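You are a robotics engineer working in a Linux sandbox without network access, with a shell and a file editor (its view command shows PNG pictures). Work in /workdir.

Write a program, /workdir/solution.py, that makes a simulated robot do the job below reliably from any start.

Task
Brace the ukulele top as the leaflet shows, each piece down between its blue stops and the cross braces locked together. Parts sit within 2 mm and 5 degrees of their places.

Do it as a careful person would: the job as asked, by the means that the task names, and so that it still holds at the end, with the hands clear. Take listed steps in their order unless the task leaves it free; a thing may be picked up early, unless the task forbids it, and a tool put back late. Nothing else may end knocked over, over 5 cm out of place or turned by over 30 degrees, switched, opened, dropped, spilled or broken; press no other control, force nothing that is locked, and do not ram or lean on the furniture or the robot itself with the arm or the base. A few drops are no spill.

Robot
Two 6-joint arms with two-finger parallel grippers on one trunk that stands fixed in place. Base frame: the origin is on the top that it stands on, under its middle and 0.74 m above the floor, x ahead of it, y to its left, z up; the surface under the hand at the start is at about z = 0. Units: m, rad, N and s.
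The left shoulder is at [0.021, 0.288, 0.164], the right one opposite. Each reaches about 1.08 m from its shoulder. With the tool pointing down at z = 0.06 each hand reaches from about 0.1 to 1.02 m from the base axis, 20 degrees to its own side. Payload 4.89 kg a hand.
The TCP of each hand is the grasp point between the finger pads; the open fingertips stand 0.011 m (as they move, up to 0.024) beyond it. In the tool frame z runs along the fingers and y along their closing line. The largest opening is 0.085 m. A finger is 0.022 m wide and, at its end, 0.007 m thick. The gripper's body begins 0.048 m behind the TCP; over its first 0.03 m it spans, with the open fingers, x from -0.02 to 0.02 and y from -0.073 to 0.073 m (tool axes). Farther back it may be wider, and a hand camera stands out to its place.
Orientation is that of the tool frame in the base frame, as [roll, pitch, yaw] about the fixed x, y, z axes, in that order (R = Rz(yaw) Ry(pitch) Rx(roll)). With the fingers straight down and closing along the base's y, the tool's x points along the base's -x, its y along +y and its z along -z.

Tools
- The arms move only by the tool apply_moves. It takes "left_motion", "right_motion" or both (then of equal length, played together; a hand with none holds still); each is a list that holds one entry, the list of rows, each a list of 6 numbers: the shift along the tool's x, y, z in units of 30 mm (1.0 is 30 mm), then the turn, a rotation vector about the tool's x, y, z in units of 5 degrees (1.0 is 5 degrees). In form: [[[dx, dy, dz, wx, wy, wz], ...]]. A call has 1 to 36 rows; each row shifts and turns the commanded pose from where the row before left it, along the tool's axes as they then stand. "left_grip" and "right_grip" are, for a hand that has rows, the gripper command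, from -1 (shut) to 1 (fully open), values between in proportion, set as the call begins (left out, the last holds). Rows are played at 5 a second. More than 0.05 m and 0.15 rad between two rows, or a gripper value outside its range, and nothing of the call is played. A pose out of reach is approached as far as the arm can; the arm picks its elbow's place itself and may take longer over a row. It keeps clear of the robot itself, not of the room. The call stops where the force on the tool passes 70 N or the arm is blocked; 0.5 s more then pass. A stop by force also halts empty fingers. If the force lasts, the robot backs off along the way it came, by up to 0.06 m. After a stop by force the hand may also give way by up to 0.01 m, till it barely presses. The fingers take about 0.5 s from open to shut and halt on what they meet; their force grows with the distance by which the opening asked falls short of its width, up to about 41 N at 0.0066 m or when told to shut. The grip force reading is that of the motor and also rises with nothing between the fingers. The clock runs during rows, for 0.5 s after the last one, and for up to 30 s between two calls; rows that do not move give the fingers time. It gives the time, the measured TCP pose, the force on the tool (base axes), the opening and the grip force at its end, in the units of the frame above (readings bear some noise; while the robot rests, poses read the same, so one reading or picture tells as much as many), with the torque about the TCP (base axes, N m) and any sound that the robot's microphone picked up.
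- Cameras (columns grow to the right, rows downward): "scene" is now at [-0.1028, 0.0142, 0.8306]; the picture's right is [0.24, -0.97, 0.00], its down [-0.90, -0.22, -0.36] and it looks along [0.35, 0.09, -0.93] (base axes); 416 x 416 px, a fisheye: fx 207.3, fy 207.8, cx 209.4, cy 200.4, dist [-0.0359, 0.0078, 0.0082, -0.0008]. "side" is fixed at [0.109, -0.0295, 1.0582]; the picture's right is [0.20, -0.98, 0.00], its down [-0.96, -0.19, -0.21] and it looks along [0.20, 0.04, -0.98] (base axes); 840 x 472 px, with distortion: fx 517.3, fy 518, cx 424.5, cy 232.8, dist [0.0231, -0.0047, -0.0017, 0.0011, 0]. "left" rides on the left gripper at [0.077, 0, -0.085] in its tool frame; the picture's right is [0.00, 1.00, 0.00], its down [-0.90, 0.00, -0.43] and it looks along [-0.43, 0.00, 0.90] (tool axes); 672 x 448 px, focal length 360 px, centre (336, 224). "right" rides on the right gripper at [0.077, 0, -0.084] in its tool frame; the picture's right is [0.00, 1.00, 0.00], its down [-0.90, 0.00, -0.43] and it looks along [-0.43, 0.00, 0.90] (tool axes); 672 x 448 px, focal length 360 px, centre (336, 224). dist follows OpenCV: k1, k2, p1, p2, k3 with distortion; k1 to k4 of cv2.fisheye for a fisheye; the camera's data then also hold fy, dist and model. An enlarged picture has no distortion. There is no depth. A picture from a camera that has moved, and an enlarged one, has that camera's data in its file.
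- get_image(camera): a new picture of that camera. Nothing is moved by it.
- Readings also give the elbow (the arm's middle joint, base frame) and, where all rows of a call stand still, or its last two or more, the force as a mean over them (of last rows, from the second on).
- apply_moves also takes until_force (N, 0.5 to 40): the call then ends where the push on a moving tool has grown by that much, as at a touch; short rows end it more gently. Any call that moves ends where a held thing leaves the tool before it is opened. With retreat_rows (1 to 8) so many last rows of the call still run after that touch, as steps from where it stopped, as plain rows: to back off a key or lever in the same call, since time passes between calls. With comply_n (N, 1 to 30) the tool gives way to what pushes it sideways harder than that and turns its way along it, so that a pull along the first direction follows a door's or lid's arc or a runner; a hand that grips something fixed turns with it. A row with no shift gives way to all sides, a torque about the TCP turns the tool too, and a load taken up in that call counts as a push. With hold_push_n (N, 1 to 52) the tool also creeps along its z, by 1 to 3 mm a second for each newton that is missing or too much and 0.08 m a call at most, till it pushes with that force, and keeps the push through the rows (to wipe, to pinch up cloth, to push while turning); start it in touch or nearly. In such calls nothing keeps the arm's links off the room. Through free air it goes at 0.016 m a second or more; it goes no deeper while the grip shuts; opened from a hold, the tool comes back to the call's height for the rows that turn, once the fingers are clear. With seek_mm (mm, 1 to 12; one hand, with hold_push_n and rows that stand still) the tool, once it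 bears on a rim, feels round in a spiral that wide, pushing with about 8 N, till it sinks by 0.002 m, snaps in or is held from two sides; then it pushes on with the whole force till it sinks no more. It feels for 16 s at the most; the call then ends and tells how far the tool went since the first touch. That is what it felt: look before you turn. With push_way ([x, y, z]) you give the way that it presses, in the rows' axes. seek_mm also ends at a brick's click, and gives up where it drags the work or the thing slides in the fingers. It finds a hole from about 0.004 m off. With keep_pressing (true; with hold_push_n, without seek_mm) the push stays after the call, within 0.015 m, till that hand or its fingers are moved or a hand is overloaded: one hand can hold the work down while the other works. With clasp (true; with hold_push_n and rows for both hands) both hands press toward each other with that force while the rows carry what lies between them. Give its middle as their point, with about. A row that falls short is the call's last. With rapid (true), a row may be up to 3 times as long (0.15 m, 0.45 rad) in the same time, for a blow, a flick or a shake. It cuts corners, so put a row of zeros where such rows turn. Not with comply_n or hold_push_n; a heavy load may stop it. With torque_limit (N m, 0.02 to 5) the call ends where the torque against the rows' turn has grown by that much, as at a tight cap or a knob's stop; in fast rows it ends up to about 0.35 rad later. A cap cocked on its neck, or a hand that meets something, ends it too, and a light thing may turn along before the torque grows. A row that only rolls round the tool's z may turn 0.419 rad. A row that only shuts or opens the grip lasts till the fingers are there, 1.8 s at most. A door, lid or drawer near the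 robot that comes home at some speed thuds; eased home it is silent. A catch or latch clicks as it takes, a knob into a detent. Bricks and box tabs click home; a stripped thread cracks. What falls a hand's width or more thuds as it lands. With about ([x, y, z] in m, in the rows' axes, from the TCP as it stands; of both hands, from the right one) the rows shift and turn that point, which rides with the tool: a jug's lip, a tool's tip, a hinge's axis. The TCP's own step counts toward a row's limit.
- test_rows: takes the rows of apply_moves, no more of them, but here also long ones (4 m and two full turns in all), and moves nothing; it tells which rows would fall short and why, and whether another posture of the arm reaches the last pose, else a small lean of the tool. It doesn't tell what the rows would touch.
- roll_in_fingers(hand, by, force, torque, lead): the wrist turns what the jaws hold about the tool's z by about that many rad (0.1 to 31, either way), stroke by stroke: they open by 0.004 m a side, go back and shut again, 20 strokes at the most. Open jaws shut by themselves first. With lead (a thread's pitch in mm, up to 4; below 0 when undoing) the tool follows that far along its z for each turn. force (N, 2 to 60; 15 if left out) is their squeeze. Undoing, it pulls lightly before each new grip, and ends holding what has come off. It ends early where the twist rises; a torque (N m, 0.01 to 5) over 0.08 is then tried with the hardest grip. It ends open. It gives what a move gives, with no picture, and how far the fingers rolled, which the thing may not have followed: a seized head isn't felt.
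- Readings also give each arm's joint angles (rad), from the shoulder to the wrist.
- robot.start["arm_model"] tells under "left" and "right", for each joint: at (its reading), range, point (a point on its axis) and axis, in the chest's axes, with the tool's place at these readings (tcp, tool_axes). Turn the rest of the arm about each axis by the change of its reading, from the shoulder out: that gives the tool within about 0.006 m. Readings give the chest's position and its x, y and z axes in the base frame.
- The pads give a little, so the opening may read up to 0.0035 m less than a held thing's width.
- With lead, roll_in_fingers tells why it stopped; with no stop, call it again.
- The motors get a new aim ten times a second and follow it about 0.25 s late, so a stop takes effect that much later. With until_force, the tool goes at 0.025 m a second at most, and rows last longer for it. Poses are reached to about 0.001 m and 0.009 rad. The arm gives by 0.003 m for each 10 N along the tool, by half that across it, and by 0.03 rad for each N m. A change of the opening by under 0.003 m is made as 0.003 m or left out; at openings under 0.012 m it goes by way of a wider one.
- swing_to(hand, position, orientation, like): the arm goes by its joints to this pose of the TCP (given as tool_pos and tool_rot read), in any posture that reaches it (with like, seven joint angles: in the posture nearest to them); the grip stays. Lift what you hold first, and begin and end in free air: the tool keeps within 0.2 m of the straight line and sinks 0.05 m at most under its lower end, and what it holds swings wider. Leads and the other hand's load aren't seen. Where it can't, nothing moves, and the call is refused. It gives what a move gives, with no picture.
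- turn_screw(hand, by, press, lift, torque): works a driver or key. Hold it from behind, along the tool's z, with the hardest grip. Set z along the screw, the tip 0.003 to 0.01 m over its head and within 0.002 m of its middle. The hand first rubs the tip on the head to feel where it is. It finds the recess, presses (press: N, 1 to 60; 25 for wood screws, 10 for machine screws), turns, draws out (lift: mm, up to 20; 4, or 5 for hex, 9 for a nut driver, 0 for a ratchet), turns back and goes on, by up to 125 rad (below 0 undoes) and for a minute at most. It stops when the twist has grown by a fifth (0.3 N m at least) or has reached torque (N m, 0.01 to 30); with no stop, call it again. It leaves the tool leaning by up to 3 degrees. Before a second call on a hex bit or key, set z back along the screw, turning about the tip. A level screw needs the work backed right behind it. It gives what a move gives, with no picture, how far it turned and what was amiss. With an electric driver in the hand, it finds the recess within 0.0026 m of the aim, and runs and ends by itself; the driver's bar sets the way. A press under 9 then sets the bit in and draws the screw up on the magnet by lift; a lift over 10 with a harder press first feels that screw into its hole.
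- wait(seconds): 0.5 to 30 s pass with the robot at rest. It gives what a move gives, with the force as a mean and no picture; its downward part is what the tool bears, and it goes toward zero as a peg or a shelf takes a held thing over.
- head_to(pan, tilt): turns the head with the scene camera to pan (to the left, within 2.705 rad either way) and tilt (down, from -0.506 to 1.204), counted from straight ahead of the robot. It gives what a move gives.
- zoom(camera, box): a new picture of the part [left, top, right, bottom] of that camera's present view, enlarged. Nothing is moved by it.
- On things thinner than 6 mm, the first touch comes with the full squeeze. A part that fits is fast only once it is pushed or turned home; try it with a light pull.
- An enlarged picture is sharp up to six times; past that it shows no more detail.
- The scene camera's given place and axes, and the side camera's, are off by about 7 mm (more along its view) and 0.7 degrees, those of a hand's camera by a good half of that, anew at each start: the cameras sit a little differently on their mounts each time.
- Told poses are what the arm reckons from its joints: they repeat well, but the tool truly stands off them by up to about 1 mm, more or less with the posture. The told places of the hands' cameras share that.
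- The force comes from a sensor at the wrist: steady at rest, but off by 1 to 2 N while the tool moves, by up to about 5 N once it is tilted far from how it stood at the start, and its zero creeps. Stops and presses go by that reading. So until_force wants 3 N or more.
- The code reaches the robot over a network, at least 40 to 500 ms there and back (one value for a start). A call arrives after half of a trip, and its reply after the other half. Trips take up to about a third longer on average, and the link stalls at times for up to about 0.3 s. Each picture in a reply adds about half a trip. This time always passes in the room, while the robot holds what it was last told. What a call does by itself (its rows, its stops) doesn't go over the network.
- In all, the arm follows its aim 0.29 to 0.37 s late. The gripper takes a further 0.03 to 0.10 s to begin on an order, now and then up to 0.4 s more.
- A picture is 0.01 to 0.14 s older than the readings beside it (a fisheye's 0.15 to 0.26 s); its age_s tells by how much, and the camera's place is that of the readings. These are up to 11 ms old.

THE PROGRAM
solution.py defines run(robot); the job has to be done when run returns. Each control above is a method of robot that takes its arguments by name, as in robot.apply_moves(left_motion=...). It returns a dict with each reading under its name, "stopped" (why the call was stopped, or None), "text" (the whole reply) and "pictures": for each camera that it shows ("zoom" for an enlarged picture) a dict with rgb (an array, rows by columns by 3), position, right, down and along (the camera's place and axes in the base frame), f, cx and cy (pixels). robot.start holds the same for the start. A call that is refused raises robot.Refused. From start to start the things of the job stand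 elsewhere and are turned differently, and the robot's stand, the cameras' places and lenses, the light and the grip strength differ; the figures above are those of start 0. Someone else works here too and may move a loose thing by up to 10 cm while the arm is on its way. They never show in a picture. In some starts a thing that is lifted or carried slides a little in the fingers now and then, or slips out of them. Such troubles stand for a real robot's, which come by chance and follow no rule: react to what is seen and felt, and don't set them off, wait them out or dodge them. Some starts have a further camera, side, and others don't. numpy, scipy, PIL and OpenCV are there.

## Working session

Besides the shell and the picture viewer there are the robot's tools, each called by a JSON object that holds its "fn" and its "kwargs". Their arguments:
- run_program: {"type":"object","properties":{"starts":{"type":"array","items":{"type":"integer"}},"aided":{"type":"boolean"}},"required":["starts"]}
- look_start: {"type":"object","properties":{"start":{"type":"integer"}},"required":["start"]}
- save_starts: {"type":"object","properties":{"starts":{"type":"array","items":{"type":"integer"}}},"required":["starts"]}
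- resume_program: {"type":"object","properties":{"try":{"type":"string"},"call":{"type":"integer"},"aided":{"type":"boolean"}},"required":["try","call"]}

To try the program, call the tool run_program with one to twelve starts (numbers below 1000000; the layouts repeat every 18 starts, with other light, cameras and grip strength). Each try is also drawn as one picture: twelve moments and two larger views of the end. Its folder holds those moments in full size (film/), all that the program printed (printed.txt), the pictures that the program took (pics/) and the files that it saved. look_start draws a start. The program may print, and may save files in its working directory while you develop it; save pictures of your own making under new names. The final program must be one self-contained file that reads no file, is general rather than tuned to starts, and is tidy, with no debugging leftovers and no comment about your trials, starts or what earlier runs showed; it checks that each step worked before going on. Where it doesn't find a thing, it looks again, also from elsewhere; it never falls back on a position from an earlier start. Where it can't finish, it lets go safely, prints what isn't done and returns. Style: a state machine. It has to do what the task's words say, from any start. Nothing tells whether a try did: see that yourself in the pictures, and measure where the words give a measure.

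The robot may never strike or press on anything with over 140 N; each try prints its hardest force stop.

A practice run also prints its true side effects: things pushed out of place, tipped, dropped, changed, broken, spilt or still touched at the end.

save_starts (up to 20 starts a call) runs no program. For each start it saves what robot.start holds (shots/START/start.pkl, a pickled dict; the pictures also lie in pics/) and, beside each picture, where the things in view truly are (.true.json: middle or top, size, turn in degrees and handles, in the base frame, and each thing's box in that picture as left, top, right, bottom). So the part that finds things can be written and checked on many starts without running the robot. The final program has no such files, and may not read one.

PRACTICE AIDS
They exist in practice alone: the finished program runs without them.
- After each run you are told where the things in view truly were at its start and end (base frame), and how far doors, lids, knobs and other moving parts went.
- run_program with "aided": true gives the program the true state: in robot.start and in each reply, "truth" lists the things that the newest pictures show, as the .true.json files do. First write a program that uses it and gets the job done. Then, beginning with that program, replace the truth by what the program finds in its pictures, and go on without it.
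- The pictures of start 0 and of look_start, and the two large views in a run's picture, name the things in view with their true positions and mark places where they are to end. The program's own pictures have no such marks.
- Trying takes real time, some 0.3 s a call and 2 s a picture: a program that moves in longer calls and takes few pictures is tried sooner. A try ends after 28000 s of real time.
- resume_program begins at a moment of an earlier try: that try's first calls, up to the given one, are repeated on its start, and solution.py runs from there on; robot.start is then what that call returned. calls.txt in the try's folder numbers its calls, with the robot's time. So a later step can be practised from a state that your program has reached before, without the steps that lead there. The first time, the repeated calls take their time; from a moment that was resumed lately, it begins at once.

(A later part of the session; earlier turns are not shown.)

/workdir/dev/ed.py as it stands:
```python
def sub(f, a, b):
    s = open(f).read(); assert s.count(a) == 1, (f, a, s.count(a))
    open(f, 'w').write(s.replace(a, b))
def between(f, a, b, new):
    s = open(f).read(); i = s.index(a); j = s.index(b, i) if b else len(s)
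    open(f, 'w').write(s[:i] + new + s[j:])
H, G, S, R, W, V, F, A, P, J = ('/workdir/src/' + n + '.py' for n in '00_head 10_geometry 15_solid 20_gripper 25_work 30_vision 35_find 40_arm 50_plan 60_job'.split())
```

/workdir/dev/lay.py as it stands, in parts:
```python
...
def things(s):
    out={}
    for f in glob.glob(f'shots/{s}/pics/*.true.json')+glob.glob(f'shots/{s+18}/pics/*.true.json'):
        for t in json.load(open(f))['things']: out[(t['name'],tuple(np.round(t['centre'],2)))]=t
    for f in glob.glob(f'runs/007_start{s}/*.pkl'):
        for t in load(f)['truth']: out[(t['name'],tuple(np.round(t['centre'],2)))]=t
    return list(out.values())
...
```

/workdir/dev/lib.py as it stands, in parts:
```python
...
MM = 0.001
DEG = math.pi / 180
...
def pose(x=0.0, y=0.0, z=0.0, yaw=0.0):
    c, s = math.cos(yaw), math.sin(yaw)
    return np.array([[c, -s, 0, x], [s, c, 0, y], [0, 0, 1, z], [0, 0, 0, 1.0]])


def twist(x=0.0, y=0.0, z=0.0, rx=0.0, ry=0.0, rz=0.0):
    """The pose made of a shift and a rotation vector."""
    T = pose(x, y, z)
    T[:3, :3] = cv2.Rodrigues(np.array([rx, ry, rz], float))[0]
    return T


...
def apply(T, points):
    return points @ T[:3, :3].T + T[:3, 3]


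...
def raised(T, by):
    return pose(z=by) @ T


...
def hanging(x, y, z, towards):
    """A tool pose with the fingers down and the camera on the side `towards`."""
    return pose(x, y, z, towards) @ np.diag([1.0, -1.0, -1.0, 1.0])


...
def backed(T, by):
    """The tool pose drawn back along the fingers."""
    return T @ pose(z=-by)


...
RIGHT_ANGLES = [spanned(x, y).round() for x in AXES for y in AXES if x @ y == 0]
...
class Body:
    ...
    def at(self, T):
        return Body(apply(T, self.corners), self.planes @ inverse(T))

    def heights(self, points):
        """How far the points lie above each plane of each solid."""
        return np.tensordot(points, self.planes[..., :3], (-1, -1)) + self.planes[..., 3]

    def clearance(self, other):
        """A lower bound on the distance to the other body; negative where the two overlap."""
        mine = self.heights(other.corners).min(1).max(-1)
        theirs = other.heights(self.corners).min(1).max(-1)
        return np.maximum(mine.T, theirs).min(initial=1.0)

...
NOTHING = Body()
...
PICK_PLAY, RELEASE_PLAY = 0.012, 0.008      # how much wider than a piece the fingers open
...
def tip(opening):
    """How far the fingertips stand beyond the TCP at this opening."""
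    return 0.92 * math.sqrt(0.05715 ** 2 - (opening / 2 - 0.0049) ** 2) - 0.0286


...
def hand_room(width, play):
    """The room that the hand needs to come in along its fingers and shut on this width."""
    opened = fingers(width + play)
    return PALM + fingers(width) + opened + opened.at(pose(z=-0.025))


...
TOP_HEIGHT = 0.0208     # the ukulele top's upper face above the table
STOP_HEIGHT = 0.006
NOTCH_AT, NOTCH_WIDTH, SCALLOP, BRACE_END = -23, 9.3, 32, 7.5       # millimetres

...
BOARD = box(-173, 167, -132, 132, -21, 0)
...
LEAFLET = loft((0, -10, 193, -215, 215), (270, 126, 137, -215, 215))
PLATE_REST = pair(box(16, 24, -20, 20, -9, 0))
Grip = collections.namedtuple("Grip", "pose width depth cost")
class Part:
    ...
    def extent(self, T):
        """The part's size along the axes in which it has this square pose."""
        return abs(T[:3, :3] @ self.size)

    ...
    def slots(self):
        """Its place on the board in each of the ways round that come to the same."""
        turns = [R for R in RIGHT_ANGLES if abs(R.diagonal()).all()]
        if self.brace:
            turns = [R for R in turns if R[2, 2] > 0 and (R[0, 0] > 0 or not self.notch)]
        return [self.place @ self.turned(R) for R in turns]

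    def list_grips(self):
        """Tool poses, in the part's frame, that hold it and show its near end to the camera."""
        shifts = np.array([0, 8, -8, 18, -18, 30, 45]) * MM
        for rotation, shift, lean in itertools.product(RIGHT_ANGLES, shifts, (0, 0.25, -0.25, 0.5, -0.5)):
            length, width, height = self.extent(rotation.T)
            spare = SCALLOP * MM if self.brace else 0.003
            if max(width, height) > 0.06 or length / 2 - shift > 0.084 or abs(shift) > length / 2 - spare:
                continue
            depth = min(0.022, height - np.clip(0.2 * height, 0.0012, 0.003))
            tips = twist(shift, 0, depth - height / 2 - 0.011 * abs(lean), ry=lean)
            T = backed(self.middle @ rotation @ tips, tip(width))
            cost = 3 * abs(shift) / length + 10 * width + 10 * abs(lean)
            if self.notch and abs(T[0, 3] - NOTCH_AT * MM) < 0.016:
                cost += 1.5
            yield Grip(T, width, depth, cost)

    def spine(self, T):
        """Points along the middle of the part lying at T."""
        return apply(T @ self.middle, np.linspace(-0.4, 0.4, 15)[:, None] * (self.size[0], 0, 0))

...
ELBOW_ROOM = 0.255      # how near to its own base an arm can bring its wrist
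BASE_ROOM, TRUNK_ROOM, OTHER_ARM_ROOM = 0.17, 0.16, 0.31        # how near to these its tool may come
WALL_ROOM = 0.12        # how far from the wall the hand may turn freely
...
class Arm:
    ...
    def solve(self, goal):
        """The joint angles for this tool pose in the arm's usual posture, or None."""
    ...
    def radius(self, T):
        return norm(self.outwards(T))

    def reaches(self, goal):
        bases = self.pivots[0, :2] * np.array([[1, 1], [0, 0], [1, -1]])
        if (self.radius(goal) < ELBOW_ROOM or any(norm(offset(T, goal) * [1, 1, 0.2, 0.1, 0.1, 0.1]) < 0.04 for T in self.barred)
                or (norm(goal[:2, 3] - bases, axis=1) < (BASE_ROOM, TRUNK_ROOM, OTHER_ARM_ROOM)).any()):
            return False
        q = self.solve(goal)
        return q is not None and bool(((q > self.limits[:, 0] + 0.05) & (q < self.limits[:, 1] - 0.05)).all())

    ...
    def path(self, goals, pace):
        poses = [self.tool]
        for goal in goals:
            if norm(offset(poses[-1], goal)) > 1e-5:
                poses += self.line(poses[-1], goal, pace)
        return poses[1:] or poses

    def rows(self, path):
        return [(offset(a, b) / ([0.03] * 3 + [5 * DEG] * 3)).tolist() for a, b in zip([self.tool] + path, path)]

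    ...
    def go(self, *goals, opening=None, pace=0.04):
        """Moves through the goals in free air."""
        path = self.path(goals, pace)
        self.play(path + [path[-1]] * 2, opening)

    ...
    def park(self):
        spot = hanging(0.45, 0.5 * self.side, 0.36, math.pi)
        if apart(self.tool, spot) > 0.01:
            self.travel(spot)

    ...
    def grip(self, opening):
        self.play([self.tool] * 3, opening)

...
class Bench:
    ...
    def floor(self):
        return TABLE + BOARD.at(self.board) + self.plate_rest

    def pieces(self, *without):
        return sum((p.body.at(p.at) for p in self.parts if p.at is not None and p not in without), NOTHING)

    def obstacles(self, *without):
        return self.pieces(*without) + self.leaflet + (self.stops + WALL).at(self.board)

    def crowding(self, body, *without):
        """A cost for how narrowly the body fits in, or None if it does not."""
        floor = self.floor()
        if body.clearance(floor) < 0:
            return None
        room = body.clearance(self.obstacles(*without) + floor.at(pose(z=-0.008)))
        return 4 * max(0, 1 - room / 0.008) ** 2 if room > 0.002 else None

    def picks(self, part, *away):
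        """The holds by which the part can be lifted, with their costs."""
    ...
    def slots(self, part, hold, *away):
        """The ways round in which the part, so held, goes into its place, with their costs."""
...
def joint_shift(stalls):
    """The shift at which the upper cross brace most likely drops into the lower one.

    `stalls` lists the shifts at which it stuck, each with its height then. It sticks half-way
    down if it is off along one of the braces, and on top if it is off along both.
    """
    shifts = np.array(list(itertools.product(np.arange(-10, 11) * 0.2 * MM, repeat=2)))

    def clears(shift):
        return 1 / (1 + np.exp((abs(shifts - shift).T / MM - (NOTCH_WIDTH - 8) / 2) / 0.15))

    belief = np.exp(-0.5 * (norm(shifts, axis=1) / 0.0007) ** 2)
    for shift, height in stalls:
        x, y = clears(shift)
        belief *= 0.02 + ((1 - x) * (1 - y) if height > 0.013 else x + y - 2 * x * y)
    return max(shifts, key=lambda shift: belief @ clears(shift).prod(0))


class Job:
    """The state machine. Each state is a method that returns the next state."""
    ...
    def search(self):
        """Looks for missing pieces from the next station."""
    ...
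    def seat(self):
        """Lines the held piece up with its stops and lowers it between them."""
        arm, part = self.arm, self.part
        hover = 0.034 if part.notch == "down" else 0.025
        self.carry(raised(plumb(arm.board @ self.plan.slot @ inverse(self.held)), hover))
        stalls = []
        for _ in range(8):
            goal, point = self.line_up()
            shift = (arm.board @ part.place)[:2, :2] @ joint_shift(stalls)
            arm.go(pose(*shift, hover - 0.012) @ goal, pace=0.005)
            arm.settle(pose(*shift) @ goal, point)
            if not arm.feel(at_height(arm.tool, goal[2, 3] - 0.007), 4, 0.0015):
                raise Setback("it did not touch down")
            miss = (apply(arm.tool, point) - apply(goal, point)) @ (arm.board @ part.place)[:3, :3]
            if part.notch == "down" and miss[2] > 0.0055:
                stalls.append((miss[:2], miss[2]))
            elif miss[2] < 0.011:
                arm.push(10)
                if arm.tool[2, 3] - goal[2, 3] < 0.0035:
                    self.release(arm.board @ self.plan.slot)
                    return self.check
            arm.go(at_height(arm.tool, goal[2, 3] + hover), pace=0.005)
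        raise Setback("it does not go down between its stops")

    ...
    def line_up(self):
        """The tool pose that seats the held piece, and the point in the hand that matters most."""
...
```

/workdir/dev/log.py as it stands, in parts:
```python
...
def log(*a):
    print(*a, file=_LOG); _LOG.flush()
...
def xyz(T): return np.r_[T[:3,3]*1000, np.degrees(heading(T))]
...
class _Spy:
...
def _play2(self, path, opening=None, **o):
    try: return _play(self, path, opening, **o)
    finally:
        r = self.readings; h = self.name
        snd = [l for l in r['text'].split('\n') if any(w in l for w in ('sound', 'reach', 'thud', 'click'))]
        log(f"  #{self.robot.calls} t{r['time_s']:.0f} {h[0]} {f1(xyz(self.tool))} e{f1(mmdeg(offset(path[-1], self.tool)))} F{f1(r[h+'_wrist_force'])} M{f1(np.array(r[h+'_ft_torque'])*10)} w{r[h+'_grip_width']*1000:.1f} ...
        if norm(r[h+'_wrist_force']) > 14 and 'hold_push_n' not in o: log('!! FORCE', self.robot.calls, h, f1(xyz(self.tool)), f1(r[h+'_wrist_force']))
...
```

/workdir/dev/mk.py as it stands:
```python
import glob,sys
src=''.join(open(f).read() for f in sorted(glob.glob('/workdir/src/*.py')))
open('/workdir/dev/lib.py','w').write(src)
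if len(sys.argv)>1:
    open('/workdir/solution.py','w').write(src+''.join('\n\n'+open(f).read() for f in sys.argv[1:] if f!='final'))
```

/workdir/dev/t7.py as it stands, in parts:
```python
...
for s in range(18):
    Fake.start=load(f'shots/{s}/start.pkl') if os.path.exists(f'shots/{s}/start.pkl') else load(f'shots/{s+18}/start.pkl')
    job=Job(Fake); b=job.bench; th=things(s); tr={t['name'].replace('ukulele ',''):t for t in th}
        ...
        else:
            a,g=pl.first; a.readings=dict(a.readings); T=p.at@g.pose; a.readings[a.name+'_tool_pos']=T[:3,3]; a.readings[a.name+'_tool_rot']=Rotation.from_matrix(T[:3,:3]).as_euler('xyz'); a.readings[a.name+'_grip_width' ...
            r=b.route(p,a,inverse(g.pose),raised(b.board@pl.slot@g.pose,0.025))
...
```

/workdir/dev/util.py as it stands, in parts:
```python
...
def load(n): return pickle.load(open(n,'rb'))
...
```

```bash
cd /workdir && cat > dev/scene.py <<'E'
# offline scenes
from lay import *
class Fake: pass
def scene(s):
    Fake.start=load(f'shots/{s}/start.pkl') if os.path.exists(f'shots/{s}/start.pkl') else load(f'shots/{s+18}/start.pkl')
    job=Job(Fake); b=job.bench; th=things(s); tr={t['name'].replace('ukulele ',''):t for t in th}
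    leaf=min([t for t in th if t['name']=='leaflet'],key=lambda t:abs(t['centre'][1]))
    F=pose(*leaf['centre'][:2],0,(leaf['yaw']+90+90)%180*DEG-90*DEG)@pose(-0.0965+0.007)
    b.leaflet=LEAFLET.at(F)
    X={0:(318,16),}
    import glob
    fs=sorted(glob.glob(f'runs/0[12]*_start{s}/v0*.pkl')); 
    for f in fs[::-1]:
        B=load(f).get('lens',{}).get('left',[None]*3)[2]
        if B is not None: break
    b.board=pose(round((B[0,3]-.018)/.05)*.05+.018,round((B[1,3]-.016)/.05)*.05+.016,TOP_HEIGHT,-90*DEG)
    for a in job.arms: a.board=b.board
    for p in job.parts: t=tr[p.name]; p.at=pose(*t['centre'][:2],p.foot,t['yaw']*DEG)
    b.plate_rest=PLATE_REST.at(job.parts[0].at)
    return job
def put(a,T,w):
    a.readings=dict(a.readings); a.readings[a.name+'_tool_pos']=T[:3,3]; a.readings[a.name+'_tool_rot']=Rotation.from_matrix(T[:3,:3]).as_euler('xyz'); a.readings[a.name+'_grip_width']=w
E
cat > dev/t8.py <<'E'
from scene import *
job=scene(16); b=job.bench
for p in job.parts[:2]: p.at=b.board@p.place; p.done=True
p=job.parts[2]; print(xyz(b.board),xyz(p.at))
for c,h in sorted(b.picks(p),key=lambda x:x[0]):
    if abs(h.grip.pose[2,2])>.99:
        T=b.board@p.slots()[0]@h.grip.pose
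        print(round(c,2),h.arm.name,xyz(h.grip.pose),h.arm.reaches(T),h.arm.solve(T),b.crowding(hand_room(h.grip.width,RELEASE_PLAY).at(T),p), hand_room(h.grip.width,RELEASE_PLAY).at(T).clearance(b.leaflet))
for g in p.grips:
    T=p.at@g.pose
    if T[2,2]<-.99: print(xyz(g.pose),[(a.reaches(T),a.solve(T),round(a.radius(T),3)) for a in job.arms],b.crowding(hand_room(g.width,PICK_PLAY).at(T),p))
E
python3 dev/t8.py
```

```text
[368.   66.   20.8 -90. ] [ 264. -211.    0.   15.]
1.86 right [-18.     0.    26.97 180.  ] False [0.77 0.4  1.91 2.31 1.57 3.13] None 0.14831205949213316
2.04 right [-30.     0.    26.97 180.  ] False [0.77 0.42 1.88 2.3  1.57 3.13] None 0.14114085135175064
3.24 left [30.    0.   26.97  0.  ] True [0.68 0.22 2.18 2.4  1.57 1.47] None 0.2015169296943382
3.43 left [45.    0.   26.97  0.  ] True [0.71 0.22 2.17 2.4  1.57 1.5 ] None 0.21048093986981642
[18.    0.   26.97  0.  ] [(False, array([ 0.32, -0.13,  2.64,  2.51,  1.57, -3.09]), np.float64(0.308)), (False, array([ 1.03,  0.61,  1.63,  2.24,  1.57, -1.85]), np.float64(0.664))] 0
[30.    0.   26.97  0.  ] [(False, array([ 0.31, -0.09,  2.61,  2.52,  1.57, -3.09]), np.float64(0.318)), (True, array([ 1.01,  0.61,  1.63,  2.24,  1.57, -1.87]), np.float64(0.665))] 0
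[45.    0.   26.97  0.  ] [(False, array([ 0.31, -0.06,  2.58,  2.52,  1.57, -3.09]), np.float64(0.332)), (True, array([ 0.99,  0.62,  1.62,  2.24,  1.57, -1.89]), np.float64(0.667))] 0
[-18.     0.    26.97 180.  ] [(True, array([ 0.33, -0.24,  2.71,  2.47,  1.57,  0.06]), np.float64(0.277)), (False, array([1.08, 0.61, 1.64, 2.24, 1.57, 1.34]), np.float64(0.663))] 0
[-30.     0.    26.97 180.  ] [(True, array([ 0.33, -0.28,  2.74,  2.46,  1.57,  0.07]), np.float64(0.267)), (False, array([1.1 , 0.61, 1.64, 2.24, 1.57, 1.36]), np.float64(0.662))] 0
[-45.     0.    26.97 180.  ] [(False, array([ 0.33, -0.34,  2.76,  2.43,  1.57,  0.07]), np.float64(0.254)), (False, array([1.12, 0.61, 1.64, 2.24, 1.57, 1.38]), np.float64(0.662))] 0
```

```bash
cd /workdir && cat > dev/x8.py <<'E'
def run(robot):
    robot = _Spy(robot); job = Job(robot); robot.arms = {a.name: a for a in job.arms}; robot.last = robot.start
    r, l = job.arms
    r.park(); l.go(hanging(0.45, 0.3, 0.33, math.pi))
    out = []
    def probe(arm, centre, tag, ds, zs, leans, hs, r0=0.42):
        for z in zs:
            for lean in leans:
              for d in ds:
                u = np.array([math.cos(d*DEG), math.sin(d*DEG)])
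                for h in hs:
                    def at(q): return pose(*(centre + q*u), z, d*DEG) @ twist(ry=lean) @ hanging(0, 0, 0, h*DEG)
                    pre = arm.path([at(r0)], 0.04); pre = pre[::-math.ceil(len(pre)/6)][::-1]
                    path = pre + [at(q) for q in np.arange(r0-0.01, 0.0, -0.01)[:30]]
                    try: t = robot.test_rows(**{arm.name+'_motion': [arm.rows(path)]})['text']
                    except robot.Refused as e: t = 'REF ' + str(e)
                    out.append((tag, z, lean, d, h, len(pre), r0, t))
    probe(l, l.pivots[0,:2], 'own', (-40,), (0.03, 0.07, 0.11), (0, 0.25, 0.5, 0.75), (0, 90, 180, 270), 0.36)
    probe(l, np.zeros(2), 'trunk', (-60, -30, 0, 30), (0.03, 0.33), (0,), (0, 90, 180, 270), 0.36)
    for i, pk in enumerate(((0.45, -0.5, 0.36), (0.25, -0.75, 0.4), (0.3,-0.6,0.55))):
        r.go(hanging(*pk, math.pi))
        probe(l, r.pivots[0,:2], f'other{i}', (10, 30, 50, 70), (0.03, 0.33), (0,), (0, 180), 0.42)
    _pk.dump(out, open('reach.pkl', 'wb'))
E
python3 dev/mk.py dev/log.py dev/x8.py
cat > dev/q15.py <<'E'
import pickle,re,collections,sys
o=pickle.load(open(sys.argv[1]+'/reach.pkl','rb'))
T=collections.defaultdict(list); why=collections.Counter()
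for tag,z,lean,d,h,n,r0,t in o:
    m=re.search(r'row (\d+): ([^;]*)',t)
    if not m: s='  ok' if 'every' in t else '  ??'
    else:
        k=int(m.group(1))-n-1; why[m.group(2)]+=1
        s=('%3d'%(round(r0*100)-1-k) if k>=0 else '  X')+m.group(2).replace('the arm would meet the ','')[0]
    T[tag,z,lean,d].append(s)
for k,v in T.items(): print(k,' '.join(v))
print(why)
E
```

```text
(no output)
```

{"fn": "run_program", "kwargs": {"starts": [15]}}

```text
start 15: the program ran to its end; ended at 40 s after 134 calls; force stops 0; side effects: none; picture: runs/022_start15/film.png
truly, at the start (base frame, m): lower cross brace middle [0.147, -0.142, 0.008], turned 4.0 degrees; upper cross brace middle [0.281, -0.188, 0.008], turned 6.0 degrees; straight brace middle [0.455, -0.223, 0.008], turned -65.0 degrees; bridge plate middle [0.214, 0.324, 0.012], turned -111.0 degrees; ukulele neck block middle [0.499, 0.348, 0.026], turned 171.0 degrees; ukulele end block middle [0.411, 0.323, 0.029], turned -115.0 degrees; leaflet middle [0.633, 0.01, 0.133], turned -86.0 degrees; wing nut middle [0.368, -0.34, 0.009], turned -54.0 degrees; drilled fretboard middle [0.478, -0.57, 0.015], turned -90.0 degrees; bridge plate rest middle [0.214, 0.324, 0.005], turned -111.0 degrees; wing nut middle [0.318, -0.34, 0.009], turned -66.0 degrees; fretboard rest middle [0.453, -0.57, 0.006], turned -90.0 degrees
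truly, at the end (base frame, m): lower cross brace middle [0.147, -0.142, 0.008], turned 4.0 degrees; upper cross brace middle [0.281, -0.188, 0.008], turned 6.0 degrees; straight brace middle [0.455, -0.223, 0.008], turned -65.0 degrees; bridge plate middle [0.214, 0.324, 0.012], turned -111.0 degrees; ukulele neck block middle [0.499, 0.348, 0.026], turned 171.0 degrees; ukulele end block middle [0.411, 0.323, 0.029], turned -115.0 degrees; bridge plate rest middle [0.214, 0.324, 0.005], turned -111.0 degrees; leaflet middle [0.633, 0.01, 0.133], turned -86.0 degrees
```

```bash
cd /workdir && python3 dev/q15.py runs/022_start15
```

```text
('own', 0.03, 0, -40)  24r  24r  24r  24r
('own', 0.03, 0.25, -40)  17r  17r  17r  17r
('own', 0.03, 0.5, -40)  11r  14r  12r  14r
('own', 0.03, 0.75, -40)   9r  14r   9r  14r
('own', 0.07, 0, -40)  19r  19r  19r  19r
('own', 0.07, 0.25, -40)  15r  15r  15r  15r
('own', 0.07, 0.5, -40)  12r  12r  12r  12r
('own', 0.07, 0.75, -40)  10r  11r  10r  11r
('own', 0.11, 0, -40)  18r  19r  18r  19r
('own', 0.11, 0.25, -40)  16r  15r  16r  15r
('own', 0.11, 0.5, -40)  13r  13r  13r  13r
('own', 0.11, 0.75, -40)  11r  12r  11r  12r
('trunk', 0.03, 0, -60)   Xo   Xo   Xo   Xo
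('trunk', 0.03, 0, -30)   6r  10r  10r  10r
('trunk', 0.03, 0, 0)   6r  10r  10r  10r
('trunk', 0.03, 0, 30)   6r  10r  10r  14j
('trunk', 0.33, 0, -60)   Xo   Xo   Xo   Xo
('trunk', 0.33, 0, -30)   ok   ok   ok   ok
('trunk', 0.33, 0, 0)   ok   ok   ok   ok
('trunk', 0.33, 0, 30)   ok   ok   ok  14j
('other0', 0.03, 0, 10)  21o  21o
('other0', 0.03, 0, 30)  23o  27o
('other0', 0.03, 0, 50)  26o  30o
('other0', 0.03, 0, 70)  26o  30o
('other0', 0.33, 0, 10)   Xj   Xj
('other0', 0.33, 0, 30)  18o  18o
('other0', 0.33, 0, 50)  20o  20o
('other0', 0.33, 0, 70)  27o  28o
('other1', 0.03, 0, 10)  26o  30o
('other1', 0.03, 0, 30)  25o  29o
('other1', 0.03, 0, 50)  21o  21o
('other1', 0.03, 0, 70)  13o  17o
('other1', 0.33, 0, 10)   Xj   Xj
('other1', 0.33, 0, 30)  31o  31o
('other1', 0.33, 0, 50)  32o  32o
('other1', 0.33, 0, 70)  28o  28o
('other2', 0.03, 0, 10)  26o  30o
('other2', 0.03, 0, 30)  26o  30o
('other2', 0.03, 0, 50)  25o  28o
('other2', 0.03, 0, 70)  21o  21o
('other2', 0.33, 0, 10)   Xj   Xj
('other2', 0.33, 0, 30)  28o  28o
('other2', 0.33, 0, 50)  31o  31o
('other2', 0.33, 0, 70)  33o  33o
Counter({"the arm would meet the robot's body": 59, 'the arm would meet the other arm': 50, 'joint 3 at its end (1 is at the shoulder)': 6, 'joint 6 at its end (1 is at the shoulder)': 2})
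```

```bash
cd /workdir && grep -H -E 'touch upper' runs/01[6-9]*/log.txt runs/020*/log.txt | sed -e 's/runs.//; s/.log.txt: *touch upper cross brace True//' > /tmp/t.txt; cat > dev/q16.py <<'E'
import re,collections,numpy as np,itertools,sys
D=collections.defaultdict(list)
for l in open('/tmp/t.txt'):
    m=re.match(r'(\S+) \[(\S+) (\S+) (\S+)\]',l)
    if m: D[m.group(1)].append([float(x) for x in m.groups()[1:]])
print(sum(map(len,D.values())),len(D))
from scipy.stats import norm as N
g=np.arange(-15,16)*.1; X,Y=np.meshgrid(g,g)
res=[]
for w,s,s0,bx,by in itertools.product((.3,.4,.5,.65),(.15,.25,.35,.5),(.1,.2,.35,.5),(-.2,-.1,0,.1,.2),(-.2,-.1,0,.1,.2)):
    ll=0
    for r,ts in D.items():
        b=np.exp(-((X-bx)**2+(Y-by)**2)/2/s0**2); b/=b.sum()
        for x,y,z in ts:
            px=N._cdf((w-(x-X))/s)-N._cdf((-w-(x-X))/s); py=N._cdf((w-(y-Y))/s)-N._cdf((-w-(y-Y))/s)
            b=b*(0.01+0.97*(px*py if z<6.3 else (1-px)*(1-py) if z>13 else px+py-2*px*py))
        ll+=np.log(b.sum())
    res.append((round(ll,1),w,s,s0,bx,by))
for r in sorted(res)[::-1][:12]: print(r)
E
python3 dev/q16.py; head -22 /tmp/t.txt; grep -E '^==|plan|SETB' runs/020_start10/log.txt | sed -n '/seat neck/,$p' | cut -c1-200
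```

```text
35 16
(np.float64(-24.9), 0.5, 0.25, 0.1, -0.1, 0.1)
(np.float64(-25.1), 0.5, 0.25, 0.1, -0.1, 0)
(np.float64(-25.4), 0.5, 0.25, 0.1, 0, 0.1)
(np.float64(-25.5), 0.5, 0.25, 0.1, 0, 0)
(np.float64(-25.5), 0.5, 0.15, 0.1, -0.1, 0.1)
(np.float64(-25.6), 0.5, 0.25, 0.1, -0.2, 0.1)
(np.float64(-25.8), 0.65, 0.35, 0.1, -0.1, 0.1)
(np.float64(-25.9), 0.65, 0.35, 0.1, -0.1, 0)
(np.float64(-25.9), 0.5, 0.25, 0.1, -0.2, 0)
(np.float64(-26.0), 0.65, 0.35, 0.1, 0, 0.1)
(np.float64(-26.0), 0.65, 0.35, 0.1, 0, 0)
(np.float64(-26.0), 0.5, 0.25, 0.1, -0.1, 0.2)
017_start1 [-0.2 0.2 -0.4] yaw -0.0
017_start2 [-0.7 0.5 9.1] yaw -0.0
017_start2 [-0.0 0.2 0.8] yaw -0.1
017_start3 [0.4 -0.2 -0.5] yaw 0.1
019_start0 [-0.4 0.2 -1.2] yaw -0.2
019_start2 [-0.1 0.2 -0.2] yaw -0.2
019_start5 [-0.5 0.7 0.2] yaw 0.0
019_start6 [-0.6 0.1 5.7] yaw -0.2
019_start6 [0.4 0.5 7.8] yaw -0.2
019_start6 [0.2 -0.5 2.1] yaw -0.2
019_start7 [-0.7 0.2 7.2] yaw -0.0
019_start7 [-0.0 -0.1 0.3] yaw -0.0
020_start10 [0.0 0.1 3.1] yaw -0.1
020_start11 [0.2 0.6 8.2] yaw 0.2
020_start11 [0.0 -0.0 5.6] yaw -0.3
020_start11 [0.1 -0.8 17.2] yaw 0.2
020_start11 [-0.7 0.7 17.4] yaw 0.2
020_start11 [0.7 -0.1 9.6] yaw -0.3
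020_start11 [1.5 0.6 9.4] yaw 0.1
020_start11 [-1.2 0.5 17.3] yaw 0.1
020_start11 [1.0 -0.4 18.1] yaw 0.1
020_start11 [-0.8 -0.3 7.6] yaw 0.2
== seat neck block t600 call273 cpu60
!! SETBACK neck block seat stopped in row 11 (left hand): the held thing left the tool; the commanded pose is now the
== recover neck block t604 call275 cpu60
== choose neck block t606 call276 cpu60
== search neck block t606 call276 cpu60
== choose neck block t606 call276 cpu60
== search neck block t606 call276 cpu60
== choose neck block t614 call279 cpu60
== study neck block t614 call279 cpu60
== decide neck block t630 call286 cpu61
   plan (0.48 left [0.0 0.0 51.6 90.0]^180 44.00 left [0.0 0.0 51.6 90.0]^180 None [-144.0 0.0 0.0 -90.0]^0)
== pick neck block t630 call286 cpu62
== seat neck block t647 call293 cpu62
== check neck block t664 call302 cpu62
== choose neck block t674 call307 cpu63
== inspect neck block t674 call307 cpu63
== finish neck block t679 call310 cpu63
```

```bash
cd /workdir && for r in 020_start11 020_start12 019_start6; do awk '/== seat upper/{p=1} /== check/{p=0} p' runs/$r/log.txt | grep -v 'pic\|fit' | cut -c1-130 | head -24; done
```

```text
== seat upper cross brace t230 call109 cpu19
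  #112 t239 l [340.5 37.9 82.4 -135.3] e[-1.1 -0.4 -0.1 -0.1 0.1 0.1] F[0.1 0.1 -0.5] M[-0.1 0.0 0.1] w8.2 g33 
   goal [338.9 36.5 47.2 -135.0]^180 held [0.4 0.3 -0.1 -0.1 -0.6 -0.0]
  #116 t242 l [339.0 36.7 69.3 -134.8] e[-0.2 0.1 -0.1 -0.2 0.1 -0.2] F[-0.2 0.5 0.0] M[-0.5 -0.3 0.2] w8.2 g34 
  #117 t244 l [339.0 35.8 69.1 -134.8] e[0.4 -0.3 0.2 0.0 0.0 0.0] F[0.0 0.1 -0.2] M[0.0 0.0 0.1] w8.2 g34 
  #118 t247 l [338.9 36.8 69.3 -134.8] e[-0.2 0.5 -0.2 -0.0 -0.0 0.0] F[0.0 -0.1 -0.3] M[0.4 -0.1 0.2] w8.2 g34 
  #119 t250 l [338.8 36.0 69.0 -134.8] e[0.4 -0.0 0.3 -0.0 -0.0 0.0] F[0.1 0.0 -0.4] M[0.2 0.2 0.2] w8.2 g34 
  #120 t252 l [339.7 36.4 68.7 -134.8] e[-0.5 -0.4 0.3 0.0 0.0 -0.0] F[-0.4 0.3 -0.3] M[-0.3 -0.7 0.2] w8.2 g34 
  #121 t255 l [338.9 36.4 68.6 -134.8] e[0.1 0.2 0.1 -0.0 -0.0 0.0] F[-0.2 -0.5 0.0] M[0.9 -0.3 0.2] w8.2 g34 
  #122 t258 l [339.4 35.8 55.5 -134.8] e[0.1 -0.7 -15.3 0.0 0.0 -0.0] F[-0.1 0.2 1.1] M[-0.2 -0.1 0.2] w8.2 g34 row 13 (left hand)
   touch upper cross brace True [0.2 0.6 8.2] yaw 0.2
  #123 t261 l [339.0 35.9 81.0 -134.8] e[0.2 0.4 0.2 -0.0 -0.0 0.0] F[-0.3 0.4 -0.6] M[-0.5 -0.4 -0.1] w8.2 g34 
   goal [338.7 36.5 46.5 -135.0]^180 held [0.5 0.1 -0.5 -0.2 -1.0 -0.1]
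  #127 t264 l [338.8 36.8 69.0 -135.3] e[-0.3 -0.2 -0.5 0.1 -0.3 0.3] F[0.0 0.2 -0.1] M[-0.2 0.0 0.3] w8.2 g34 
  #128 t266 l [337.5 36.9 68.8 -135.3] e[0.4 0.5 0.2 -0.0 0.0 0.0] F[0.2 0.2 0.2] M[-0.3 0.3 0.2] w8.2 g34 
  #129 t269 l [338.7 37.0 68.6 -135.3] e[-0.5 -0.3 0.2 0.0 0.0 -0.0] F[0.2 0.4 -0.3] M[-0.5 0.2 0.1] w8.2 g34 
  #130 t272 l [337.6 36.9 68.3 -135.3] e[0.3 0.4 0.3 0.0 0.0 0.0] F[0.0 -0.1 -0.2] M[0.2 0.0 0.1] w8.2 g34 
  #131 t274 l [338.6 36.4 68.5 -135.3] e[-0.0 -0.6 -0.2 0.0 0.0 0.0] F[0.0 0.4 -0.3] M[-0.7 0.0 0.1] w8.2 g34 
  #132 t277 l [338.2 37.0 68.5 -135.3] e[-0.2 0.1 0.0 -0.0 -0.0 -0.0] F[-0.6 0.0 0.0] M[0.1 -0.9 0.2] w8.2 g34 
  #133 t281 l [338.4 36.6 52.0 -135.3] e[0.1 -0.4 -12.5 -0.0 0.1 -0.0] F[0.6 0.3 0.8] M[-0.7 0.5 0.4] w8.2 g34 row 15 (left hand):
   touch upper cross brace True [0.0 -0.0 5.6] yaw -0.3
  #134 t284 l [337.6 36.7 80.7 -135.3] e[0.5 0.6 -0.2 0.0 -0.1 0.0] F[0.1 0.1 -0.6] M[-0.1 0.1 -0.1] w8.2 g34 
   goal [338.5 36.4 46.3 -135.0]^180 held [0.4 0.3 -0.7 -0.2 -1.2 -0.1]
  #138 t286 l [337.7 37.0 68.6 -134.8] e[-0.0 0.2 -0.3 0.2 0.4 -0.3] F[-0.2 -0.1 -0.1] M[0.3 -0.3 0.2] w8.2 g34 
== seat upper cross brace t303 call134 cpu20
  #136 t305 r [295.2 -173.5 81.1 -13.0] e[178.8 -118.9 0.5 -0.1 0.5 -122.2] F[0.6 -0.6 0.5] M[0.9 0.6 -0.1] w0.0 g21 row 9 (right 
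!! SETBACK upper cross brace seat stopped in row 9 (right hand): the held thing left the tool; the commanded pose is now the
== recover upper cross brace t305 call136 cpu20
  #137 t308 r [295.1 -172.9 151.1 -13.0] e[-0.1 -0.1 -0.0 0.0 -0.0 0.0] F[0.4 0.1 -0.1] M[0.0 0.6 -0.2] w0.0 g22 
== choose upper cross brace t308 call137 cpu20
== search upper cross brace t308 call137 cpu20
  #139 t316 r [255.5 -173.0 360.5 -179.9] e[-0.4 -0.1 -0.5 -0.0 0.2 -0.1] F[0.9 0.2 0.1] M[-0.2 1.4 0.0] w0.0 g21 
   sight upper cross brace [273.3 -194.5 -0.0 178.5]^0
== choose upper cross brace t316 call140 cpu23
== study upper cross brace t316 call140 cpu23
  #142 t325 r [388.0 -13.5 329.1 -21.6] e[0.3 -0.5 0.9 -0.2 -0.0 0.1] F[-0.3 -0.7 0.3] M[1.1 -0.5 0.0] w0.0 g21 
  #146 t338 r [343.4 -449.0 328.5 -21.9] e[-1.4 1.0 1.5 0.3 0.2 0.4] F[0.4 0.8 0.2] M[-1.1 0.6 0.0] w0.0 g21 
   measure upper cross brace ([272.2 -192.9 -0.1 178.6]^0 0.99)
   notch upper cross brace [272.2 -192.9 -0.1 178.6]^0 0.78
   notch upper cross brace [272.2 -192.9 -0.1 -1.4]^0 1.00
   notch upper cross brace [272.2 -192.9 -0.1 -1.4]^0 1.00
== decide upper cross brace t338 call147 cpu24
   plan (0.83 right [18.0 0.0 27.0 0.0]^180 8.00 right [18.0 0.0 27.0 0.0]^180 None [16.3 -16.3 0.0 -45.0]^0)
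  #150 t355 r [288.7 -194.0 116.9 -1.2] e[-1.5 0.7 0.0 -0.2 0.0 -0.2] F[0.6 0.1 0.8] M[0.0 0.9 0.0] w20.0 g0 
  #152 t357 r [290.7 -194.4 70.1 -1.2] e[0.0 -0.3 -0.1 0.2 -0.1 -0.3] F[0.4 0.1 0.7] M[-0.2 0.6 0.0] w20.0 g0 
  #153 t360 r [290.8 -195.1 26.5 -1.7] e[0.2 0.3 0.5 0.2 -0.2 0.2] F[0.4 0.0 0.8] M[0.0 0.7 0.0] w20.0 g0 
  #154 t362 r [290.8 -195.0 26.5 -1.7] e[-0.0 -0.1 0.0 -0.5 -0.1 -0.0] F[0.1 0.0 0.8] M[0.1 0.2 0.1] w8.1 g26 
== seat upper cross brace t362 call155 cpu25
== seat upper cross brace t342 call136 cpu28
  #138 t349 r [339.9 37.3 81.4 -134.8] e[-0.7 -0.2 1.3 0.1 0.3 -0.2] F[0.1 -0.3 -0.1] M[0.7 0.1 -0.2] w8.0 g37 
   goal [338.3 36.6 49.8 -134.7]^180 held [-2.1 -0.6 1.7 0.1 0.5 0.3]
  #142 t354 r [338.6 36.4 71.7 -134.9] e[-0.1 -0.3 0.1 -0.2 -0.0 0.2] F[0.3 -0.2 0.1] M[0.5 0.5 -0.2] w8.0 g37 
  #143 t356 r [338.6 36.5 71.4 -134.9] e[-0.2 -0.3 0.3 0.0 -0.0 0.0] F[0.2 0.1 0.1] M[0.0 0.2 -0.1] w8.0 g37 
  #144 t360 r [338.8 36.9 55.5 -134.9] e[-0.4 0.2 -12.7 0.0 -0.1 -0.0] F[-0.1 -0.6 0.6] M[0.8 -0.1 -0.2] w8.0 g37 row 15 (right ha
   touch upper cross brace True [-0.6 0.1 5.7] yaw -0.2
  #145 t363 r [338.4 36.9 83.9 -134.9] e[0.3 0.3 -0.1 -0.1 0.1 0.0] F[0.2 -0.2 -0.3] M[0.3 0.2 -0.2] w8.0 g37 
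   goal [338.2 36.6 49.9 -135.1]^180 held [-2.0 -0.6 1.7 0.1 0.5 -0.2]
  #149 t368 r [337.4 36.8 71.4 -135.2] e[0.0 0.7 0.5 0.0 -0.1 0.1] F[0.5 -0.1 0.3] M[0.2 0.7 0.0] w8.0 g37 
  #150 t370 r [338.2 35.5 72.2 -135.2] e[0.3 -0.8 -0.8 0.0 0.0 0.0] F[0.6 -0.1 0.1] M[0.4 0.7 -0.2] w8.0 g37 
  #151 t374 r [337.4 36.4 71.5 -135.2] e[0.3 0.4 0.7 0.0 0.0 0.0] F[0.4 0.0 -0.2] M[0.4 0.6 -0.2] w8.0 g37 
  #152 t376 r [338.5 36.4 72.3 -135.2] e[-0.5 -0.4 -0.8 0.0 0.0 0.0] F[0.4 0.1 -0.3] M[0.1 0.3 -0.2] w8.0 g37 
  #153 t380 r [337.5 36.5 72.0 -135.2] e[0.1 0.4 0.3 0.0 0.0 0.0] F[0.4 -0.5 0.0] M[0.8 0.4 0.0] w8.0 g37 
  #154 t382 r [337.9 35.7 72.4 -135.2] e[0.4 -0.5 -0.4 -0.0 0.0 -0.0] F[0.7 -0.2 -0.1] M[0.4 0.9 -0.2] w8.0 g37 
  #155 t386 r [338.1 35.9 57.5 -135.2] e[-0.3 -0.0 -14.6 0.0 -0.2 0.1] F[0.4 -0.2 -0.1] M[0.3 0.7 0.0] w8.0 g36 row 14 (right hand
   touch upper cross brace True [0.4 0.5 7.8] yaw -0.2
  #156 t389 r [338.0 35.6 83.6 -135.2] e[0.3 -0.1 0.3 0.4 0.3 -0.0] F[0.4 -0.1 -0.3] M[0.3 0.5 -0.3] w8.0 g37 
   goal [338.4 36.6 50.1 -135.0]^180 held [-2.0 -0.3 1.9 0.2 0.6 -0.2]
  #160 t393 r [338.0 36.7 72.4 -135.2] e[-0.2 0.2 -0.3 -0.3 -0.0 0.2] F[0.3 -0.1 -0.1] M[0.3 0.2 -0.1] w8.0 g36 
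  #161 t398 r [338.0 36.8 52.3 -135.2] e[-0.1 0.1 -9.2 -0.0 0.1 0.0] F[0.9 -0.7 0.3] M[-0.3 0.8 0.2] w8.0 g36 row 17 (right hand):
   touch upper cross brace True [0.2 -0.5 2.1] yaw -0.2
  #162 t400 r [337.9 36.5 48.9 -135.1] e[0.3 -0.2 3.4 0.2 -0.5 -0.1] F[0.4 -2.9 10.2] M[1.5 -1.6 0.4] w8.0 g37 
  #163 t402 r [337.8 36.4 48.9 -135.1] e[0.2 -0.0 2.8 0.0 0.0 0.0] F[-0.3 -1.0 5.1] M[-1.1 1.5 0.3] w8.0 g37 
```

```bash
cd /workdir && cat > /tmp/e.py <<'E'
import sys; sys.path.insert(0,'dev')
from ed import *
between(W,'    def list_grips(self):','    def spine(self, T):','''    def list_grips(self):
        """Tool poses, in the part's frame, that hold it and show its near end to the camera."""
        shifts = np.array([0, 8, -8, 18, -18, 30, 45, 60]) * MM
        leans = (0, 0.25, -0.25, 0.5, -0.5)
        for rotation, shift, lean, beyond in itertools.product(RIGHT_ANGLES, shifts, leans, {0, 0.7 * self.foot}):
            length, width, height = self.extent(rotation.T)
            spare = SCALLOP * MM if self.brace else 0.003
            if width > 0.066 or height > 0.06 or length / 2 - shift > 0.084 or abs(shift) > length / 2 - spare:
                continue
            depth = min(0.022, height + beyond - np.clip(0.2 * height, 0.0012, 0.003))
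            tips = twist(shift, 0, depth - height / 2 - 0.011 * abs(lean), ry=lean)
            T = backed(self.middle @ rotation @ tips, tip(width))
            cost = 3 * abs(shift) / length + 10 * width + 10 * abs(lean) - 300 * beyond
            if self.notch and abs(T[0, 3] - NOTCH_AT * MM) < 0.016:
                cost += 1.5
            yield Grip(T, width, depth, cost)

''')
sub(A,'BASE_ROOM, TRUNK_ROOM, OTHER_ARM_ROOM = 0.17, 0.16, 0.31 ','BASE_ROOM, TRUNK_ROOM, OTHER_ARM_ROOM = 0.15, 0.15, 0.31 ')
sub(A,'((q > self.limits[:, 0] + 0.05) & (q < self.limits[:, 1] - 0.05))','((q > self.limits[:, 0] + 0.04) & (q < self.limits[:, 1] - 0.04))')
sub(J,'''return 1 / (1 + np.exp((abs(shifts - shift).T / MM - (NOTCH_WIDTH - 8) / 2) / 0.15))''','''return 1 / (1 + np.exp((abs(shifts - shift).T - JOINT_PLAY) / 0.00017))''')
sub(J,'''(norm(shifts, axis=1) / 0.0007)''','''(norm(shifts, axis=1) / 0.0004)''')
sub(W,'''NOTCH_AT, NOTCH_WIDTH''','''JOINT_PLAY = 0.0005     # how far the cross braces may be out of line and still lock
NOTCH_AT, NOTCH_WIDTH''')
sub(J,'''            if part.notch == "down" and miss[2] > 0.0055:
                stalls.append((miss[:2], miss[2]))
            elif miss[2] < 0.011:''','''            if part.notch == "down" and miss[2] > 0.0066:
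                stalls.append((miss[:2], miss[2]))
            elif miss[2] < (0.0052 if part.notch == "down" else 0.011):''')
sub(J,'''        for _ in range(8):
            goal, point = self.line_up()''','''        for _ in range(12 if part.notch == "down" else 5):
            goal, point = self.line_up()''')
E
python3 /tmp/e.py; python3 dev/mk.py dev/log.py dev/trace.py
cat > dev/mc.py <<'E'
from scene import *
from scipy.optimize import linprog
def top(body,xy):
    h=body.heights(np.c_[xy,np.zeros(len(xy))]); nz=body.planes[...,2]
    with np.errstate(all='ignore'):
        z=-h/nz
    hi=np.where(nz>1e-6,z,9).min(-1); lo=np.where(nz<-1e-6,z,-9).max(-1); ok=np.where(abs(nz)<=1e-6,h<=0,True).all(-1)&(hi>=lo)
    return np.where(ok,hi,-1).max(-1)
def drop(b,p,x,y,yaw,lie):
    l,w,h=p.extent(lie); F=pose(x,y,0,yaw)
    g=np.array([(u,v,0) for u in np.linspace(-l/2,l/2,int(l/.003)+2) for v in np.linspace(-w/2,w/2,int(w/.004)+2)])
    H=top(b.floor()+b.pieces(p)+b.stops.at(b.board),apply(F,g)[:,:2])
    r=linprog([1,0,0],A_ub=-np.c_[np.ones(len(g)),g[:,:2]],b_ub=-H,bounds=[(None,None),(-.8,.8),(-.6,.6)])
    z,a,c=r.x
    return raised(F,z)@twist(rx=math.atan(c),ry=-math.atan(a))@lie
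def options(job,p):
    b=job.bench
    pk=list(b.picks(p))
    return len(pk)
if __name__=='__main__':
    rng=np.random.default_rng(0); N=int(sys.argv[1]); bad=[]
    for i in range(6):
        res=collections.Counter(); t0=time.time()
        for k in range(N):
            if k%10==0: job=scene(int(rng.integers(18))); b=job.bench; p=job.parts[i]; at0=p.at
            for q in job.parts[:i]: q.at=b.board@q.place; q.done=True
            t=rng.uniform(.3,1); xy=at0[:2,3]*(1-t)+t*(b.board@p.place)[:2,3]+rng.normal(0,.02,2)
            lies=p.lies(); j=int(rng.integers(len(lies)))
            if i==0: j=int(np.argmin([p.extent(l)[2] for l in lies]))
            p.at=drop(b,p,*xy,rng.uniform(0,6.3),lies[j])
            n=options(job,p); res[j,n>0]+=1
            if not n: bad.append((i,job.bench.board,p.at,[q.at for q in job.parts]))
        print(p.name,sorted(res.items()),[np.round(p.extent(l)*1000) for l in lies],round(time.time()-t0))
    pickle.dump(bad,open('/tmp/bad.pkl','wb'))
E
python3 dev/mc.py 100
```

```text
bridge plate [((0, True), 100)] [array([64., 24.,  5.])] 81
lower cross brace [((0, True), 15), ((1, False), 1), ((1, True), 32), ((2, True), 26), ((3, False), 1), ((3, True), 25)] [array([194.,   8.,  16.]), array([194.,  16.,   8.]), array([194.,   8.,  16.]), array([194.,  16.,   8.])] 35
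upper cross brace [((0, False), 1), ((0, True), 30), ((1, True), 19), ((2, False), 1), ((2, True), 24), ((3, True), 25)] [array([194.,   8.,  16.]), array([194.,  16.,   8.]), array([194.,   8.,  16.]), array([194.,  16.,   8.])] 39
straight brace [((0, False), 1), ((0, True), 22), ((1, False), 1), ((1, True), 19), ((2, False), 3), ((2, True), 23), ((3, False), 2), ((3, True), 29)] [array([140.,   8.,  15.]), array([140.,  15.,   8.]), array([140.,   8.,  15.]), array([140.,  15.,   8.])] 42
end block [((0, False), 4), ((0, True), 28), ((1, False), 2), ((1, True), 35), ((2, False), 1), ((2, True), 30)] [array([52., 14., 58.]), array([58., 52., 14.]), array([58., 14., 52.])] 73
neck block [((0, True), 41), ((1, False), 1), ((1, True), 30), ((2, False), 1), ((2, True), 27)] [array([44., 28., 52.]), array([52., 44., 28.]), array([52., 28., 44.])] 96
```

```bash
cd /workdir && cat > dev/mc2.py <<'E'
from mc import *
bad=load('/tmp/bad.pkl'); job=scene(0); b=job.bench; ims=[]
for i,B,T,ats in bad:
    b.board=B; b.leaflet=b.plate_rest=NOTHING
    for a in job.arms: a.board=B
    for q,at in zip(job.parts,ats): q.at=at
    p=job.parts[i]
    lifted = p.body.at(raised(p.at, 0.006)) + p.body.at(raised(p.at, 0.016))
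    rows=[]
    for g in p.grips:
        G=p.at@g.pose
        if G[2,2]<-.65:
            h=hand_room(g.width,PICK_PLAY).at(G); rows.append((min(h.clearance(b.floor())+.002,h.clearance(b.obstacles(p))),h.clearance(b.floor()),any(a.reaches(G) for a in job.arms)))
    print(p.name,xyz(p.at),round(math.degrees(math.acos(abs(p.at[2,:3]).max()))),round(lifted.clearance(b.pieces(p))*1000,1),np.array(max(rows))*1000)
    im=np.full((260,260,3),255,np.uint8); c=p.at[:2,3]
    f=lambda P:np.int32(np.c_[130-(P[:,1]-c[1])*1000,130-(P[:,0]-c[0])*1000])
    for body,col in ((BOARD.at(B),(150,150,150)),(b.stops.at(B),(255,0,0)),(b.pieces(p),(0,140,0)),(p.body.at(p.at),(0,0,255))):
        for s in body.corners: cv2.polylines(im,[cv2.convexHull(f(s))],True,col,1,cv2.LINE_AA)
    cv2.rectangle(im,(0,0),(259,259),(0,0,0)); ims.append(im)
ims+=[ims[0]*0]*(-len(ims)%5)
cv2.imwrite('view/a.png',np.vstack([np.hstack(ims[i:i+5]) for i in range(0,len(ims),5)]))
E
python3 dev/mc2.py
```

```text
lower cross brace [420.94  -8.34  24.73  89.72] 19 7.6 [   0.08   -1.92 1000.  ]
lower cross brace [289.83  90.5   25.15  55.83] 23 7.8 [   0.03   -1.97 1000.  ]
upper cross brace [352.74 -10.17  27.27 174.18] 2 -2.7 [  10.65    8.65 1000.  ]
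upper cross brace [ 290.44 -102.2    40.04 -140.76] 31 2.2 [   1.45   -0.55 1000.  ]
straight brace [ 450.99  -34.13   25.32 -122.04] 31 5.9 [   1.83   -0.17 1000.  ]
straight brace [480.36 -77.23  37.02 122.24] 30 2.3 [   0.33   -1.67 1000.  ]
straight brace [ 526.71 -124.62    4.    -85.72] 0 66.5 [   3.83    1.83 1000.  ]
straight brace [354.3   -8.63  38.28 -35.84] 31 2.4 [   1.24   -0.76 1000.  ]
straight brace [460.29  35.35  31.53  68.12] 27 5.9 [  -1.39   -3.39 1000.  ]
straight brace [436.96 125.63  37.19 -77.82] 31 5.9 [   0.32   -1.68 1000.  ]
straight brace [380.5  100.79  40.8  -74.3 ] 0 6.0 [   1.83   17.83 1000.  ]
end block [379.83 112.69  25.62 100.2 ] 12 -2.1 [  36.83   41.62 1000.  ]
end block [366.57  36.89  30.4   82.19] 20 -6.1 [  37.16   53.16 1000.  ]
end block [ 384.72   65.27   33.89 -157.1 ] 27 -7.0 [  41.88   57.88 1000.  ]
end block [379.5   66.08  50.15 117.46] 21 -4.8 [   9.56    8.14 1000.  ]
end block [362.23 109.55  46.22  67.36] 14 -4.2 [  29.49   45.16 1000.  ]
end block [380.53 -10.36  34.89 -48.58] 34 -2.9 [  30.32   36.72 1000.  ]
end block [ 410.85  -25.53   45.34 -159.05] 26 -3.6 [  10.5   26.5 1000. ]
neck block [315.   182.31  45.37 149.62] 13 -2.3 [  10.28   21.13 1000.  ]
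neck block [368.3  218.51  42.24 121.38] 19 -3.9 [  27.27   42.27 1000.  ]
```

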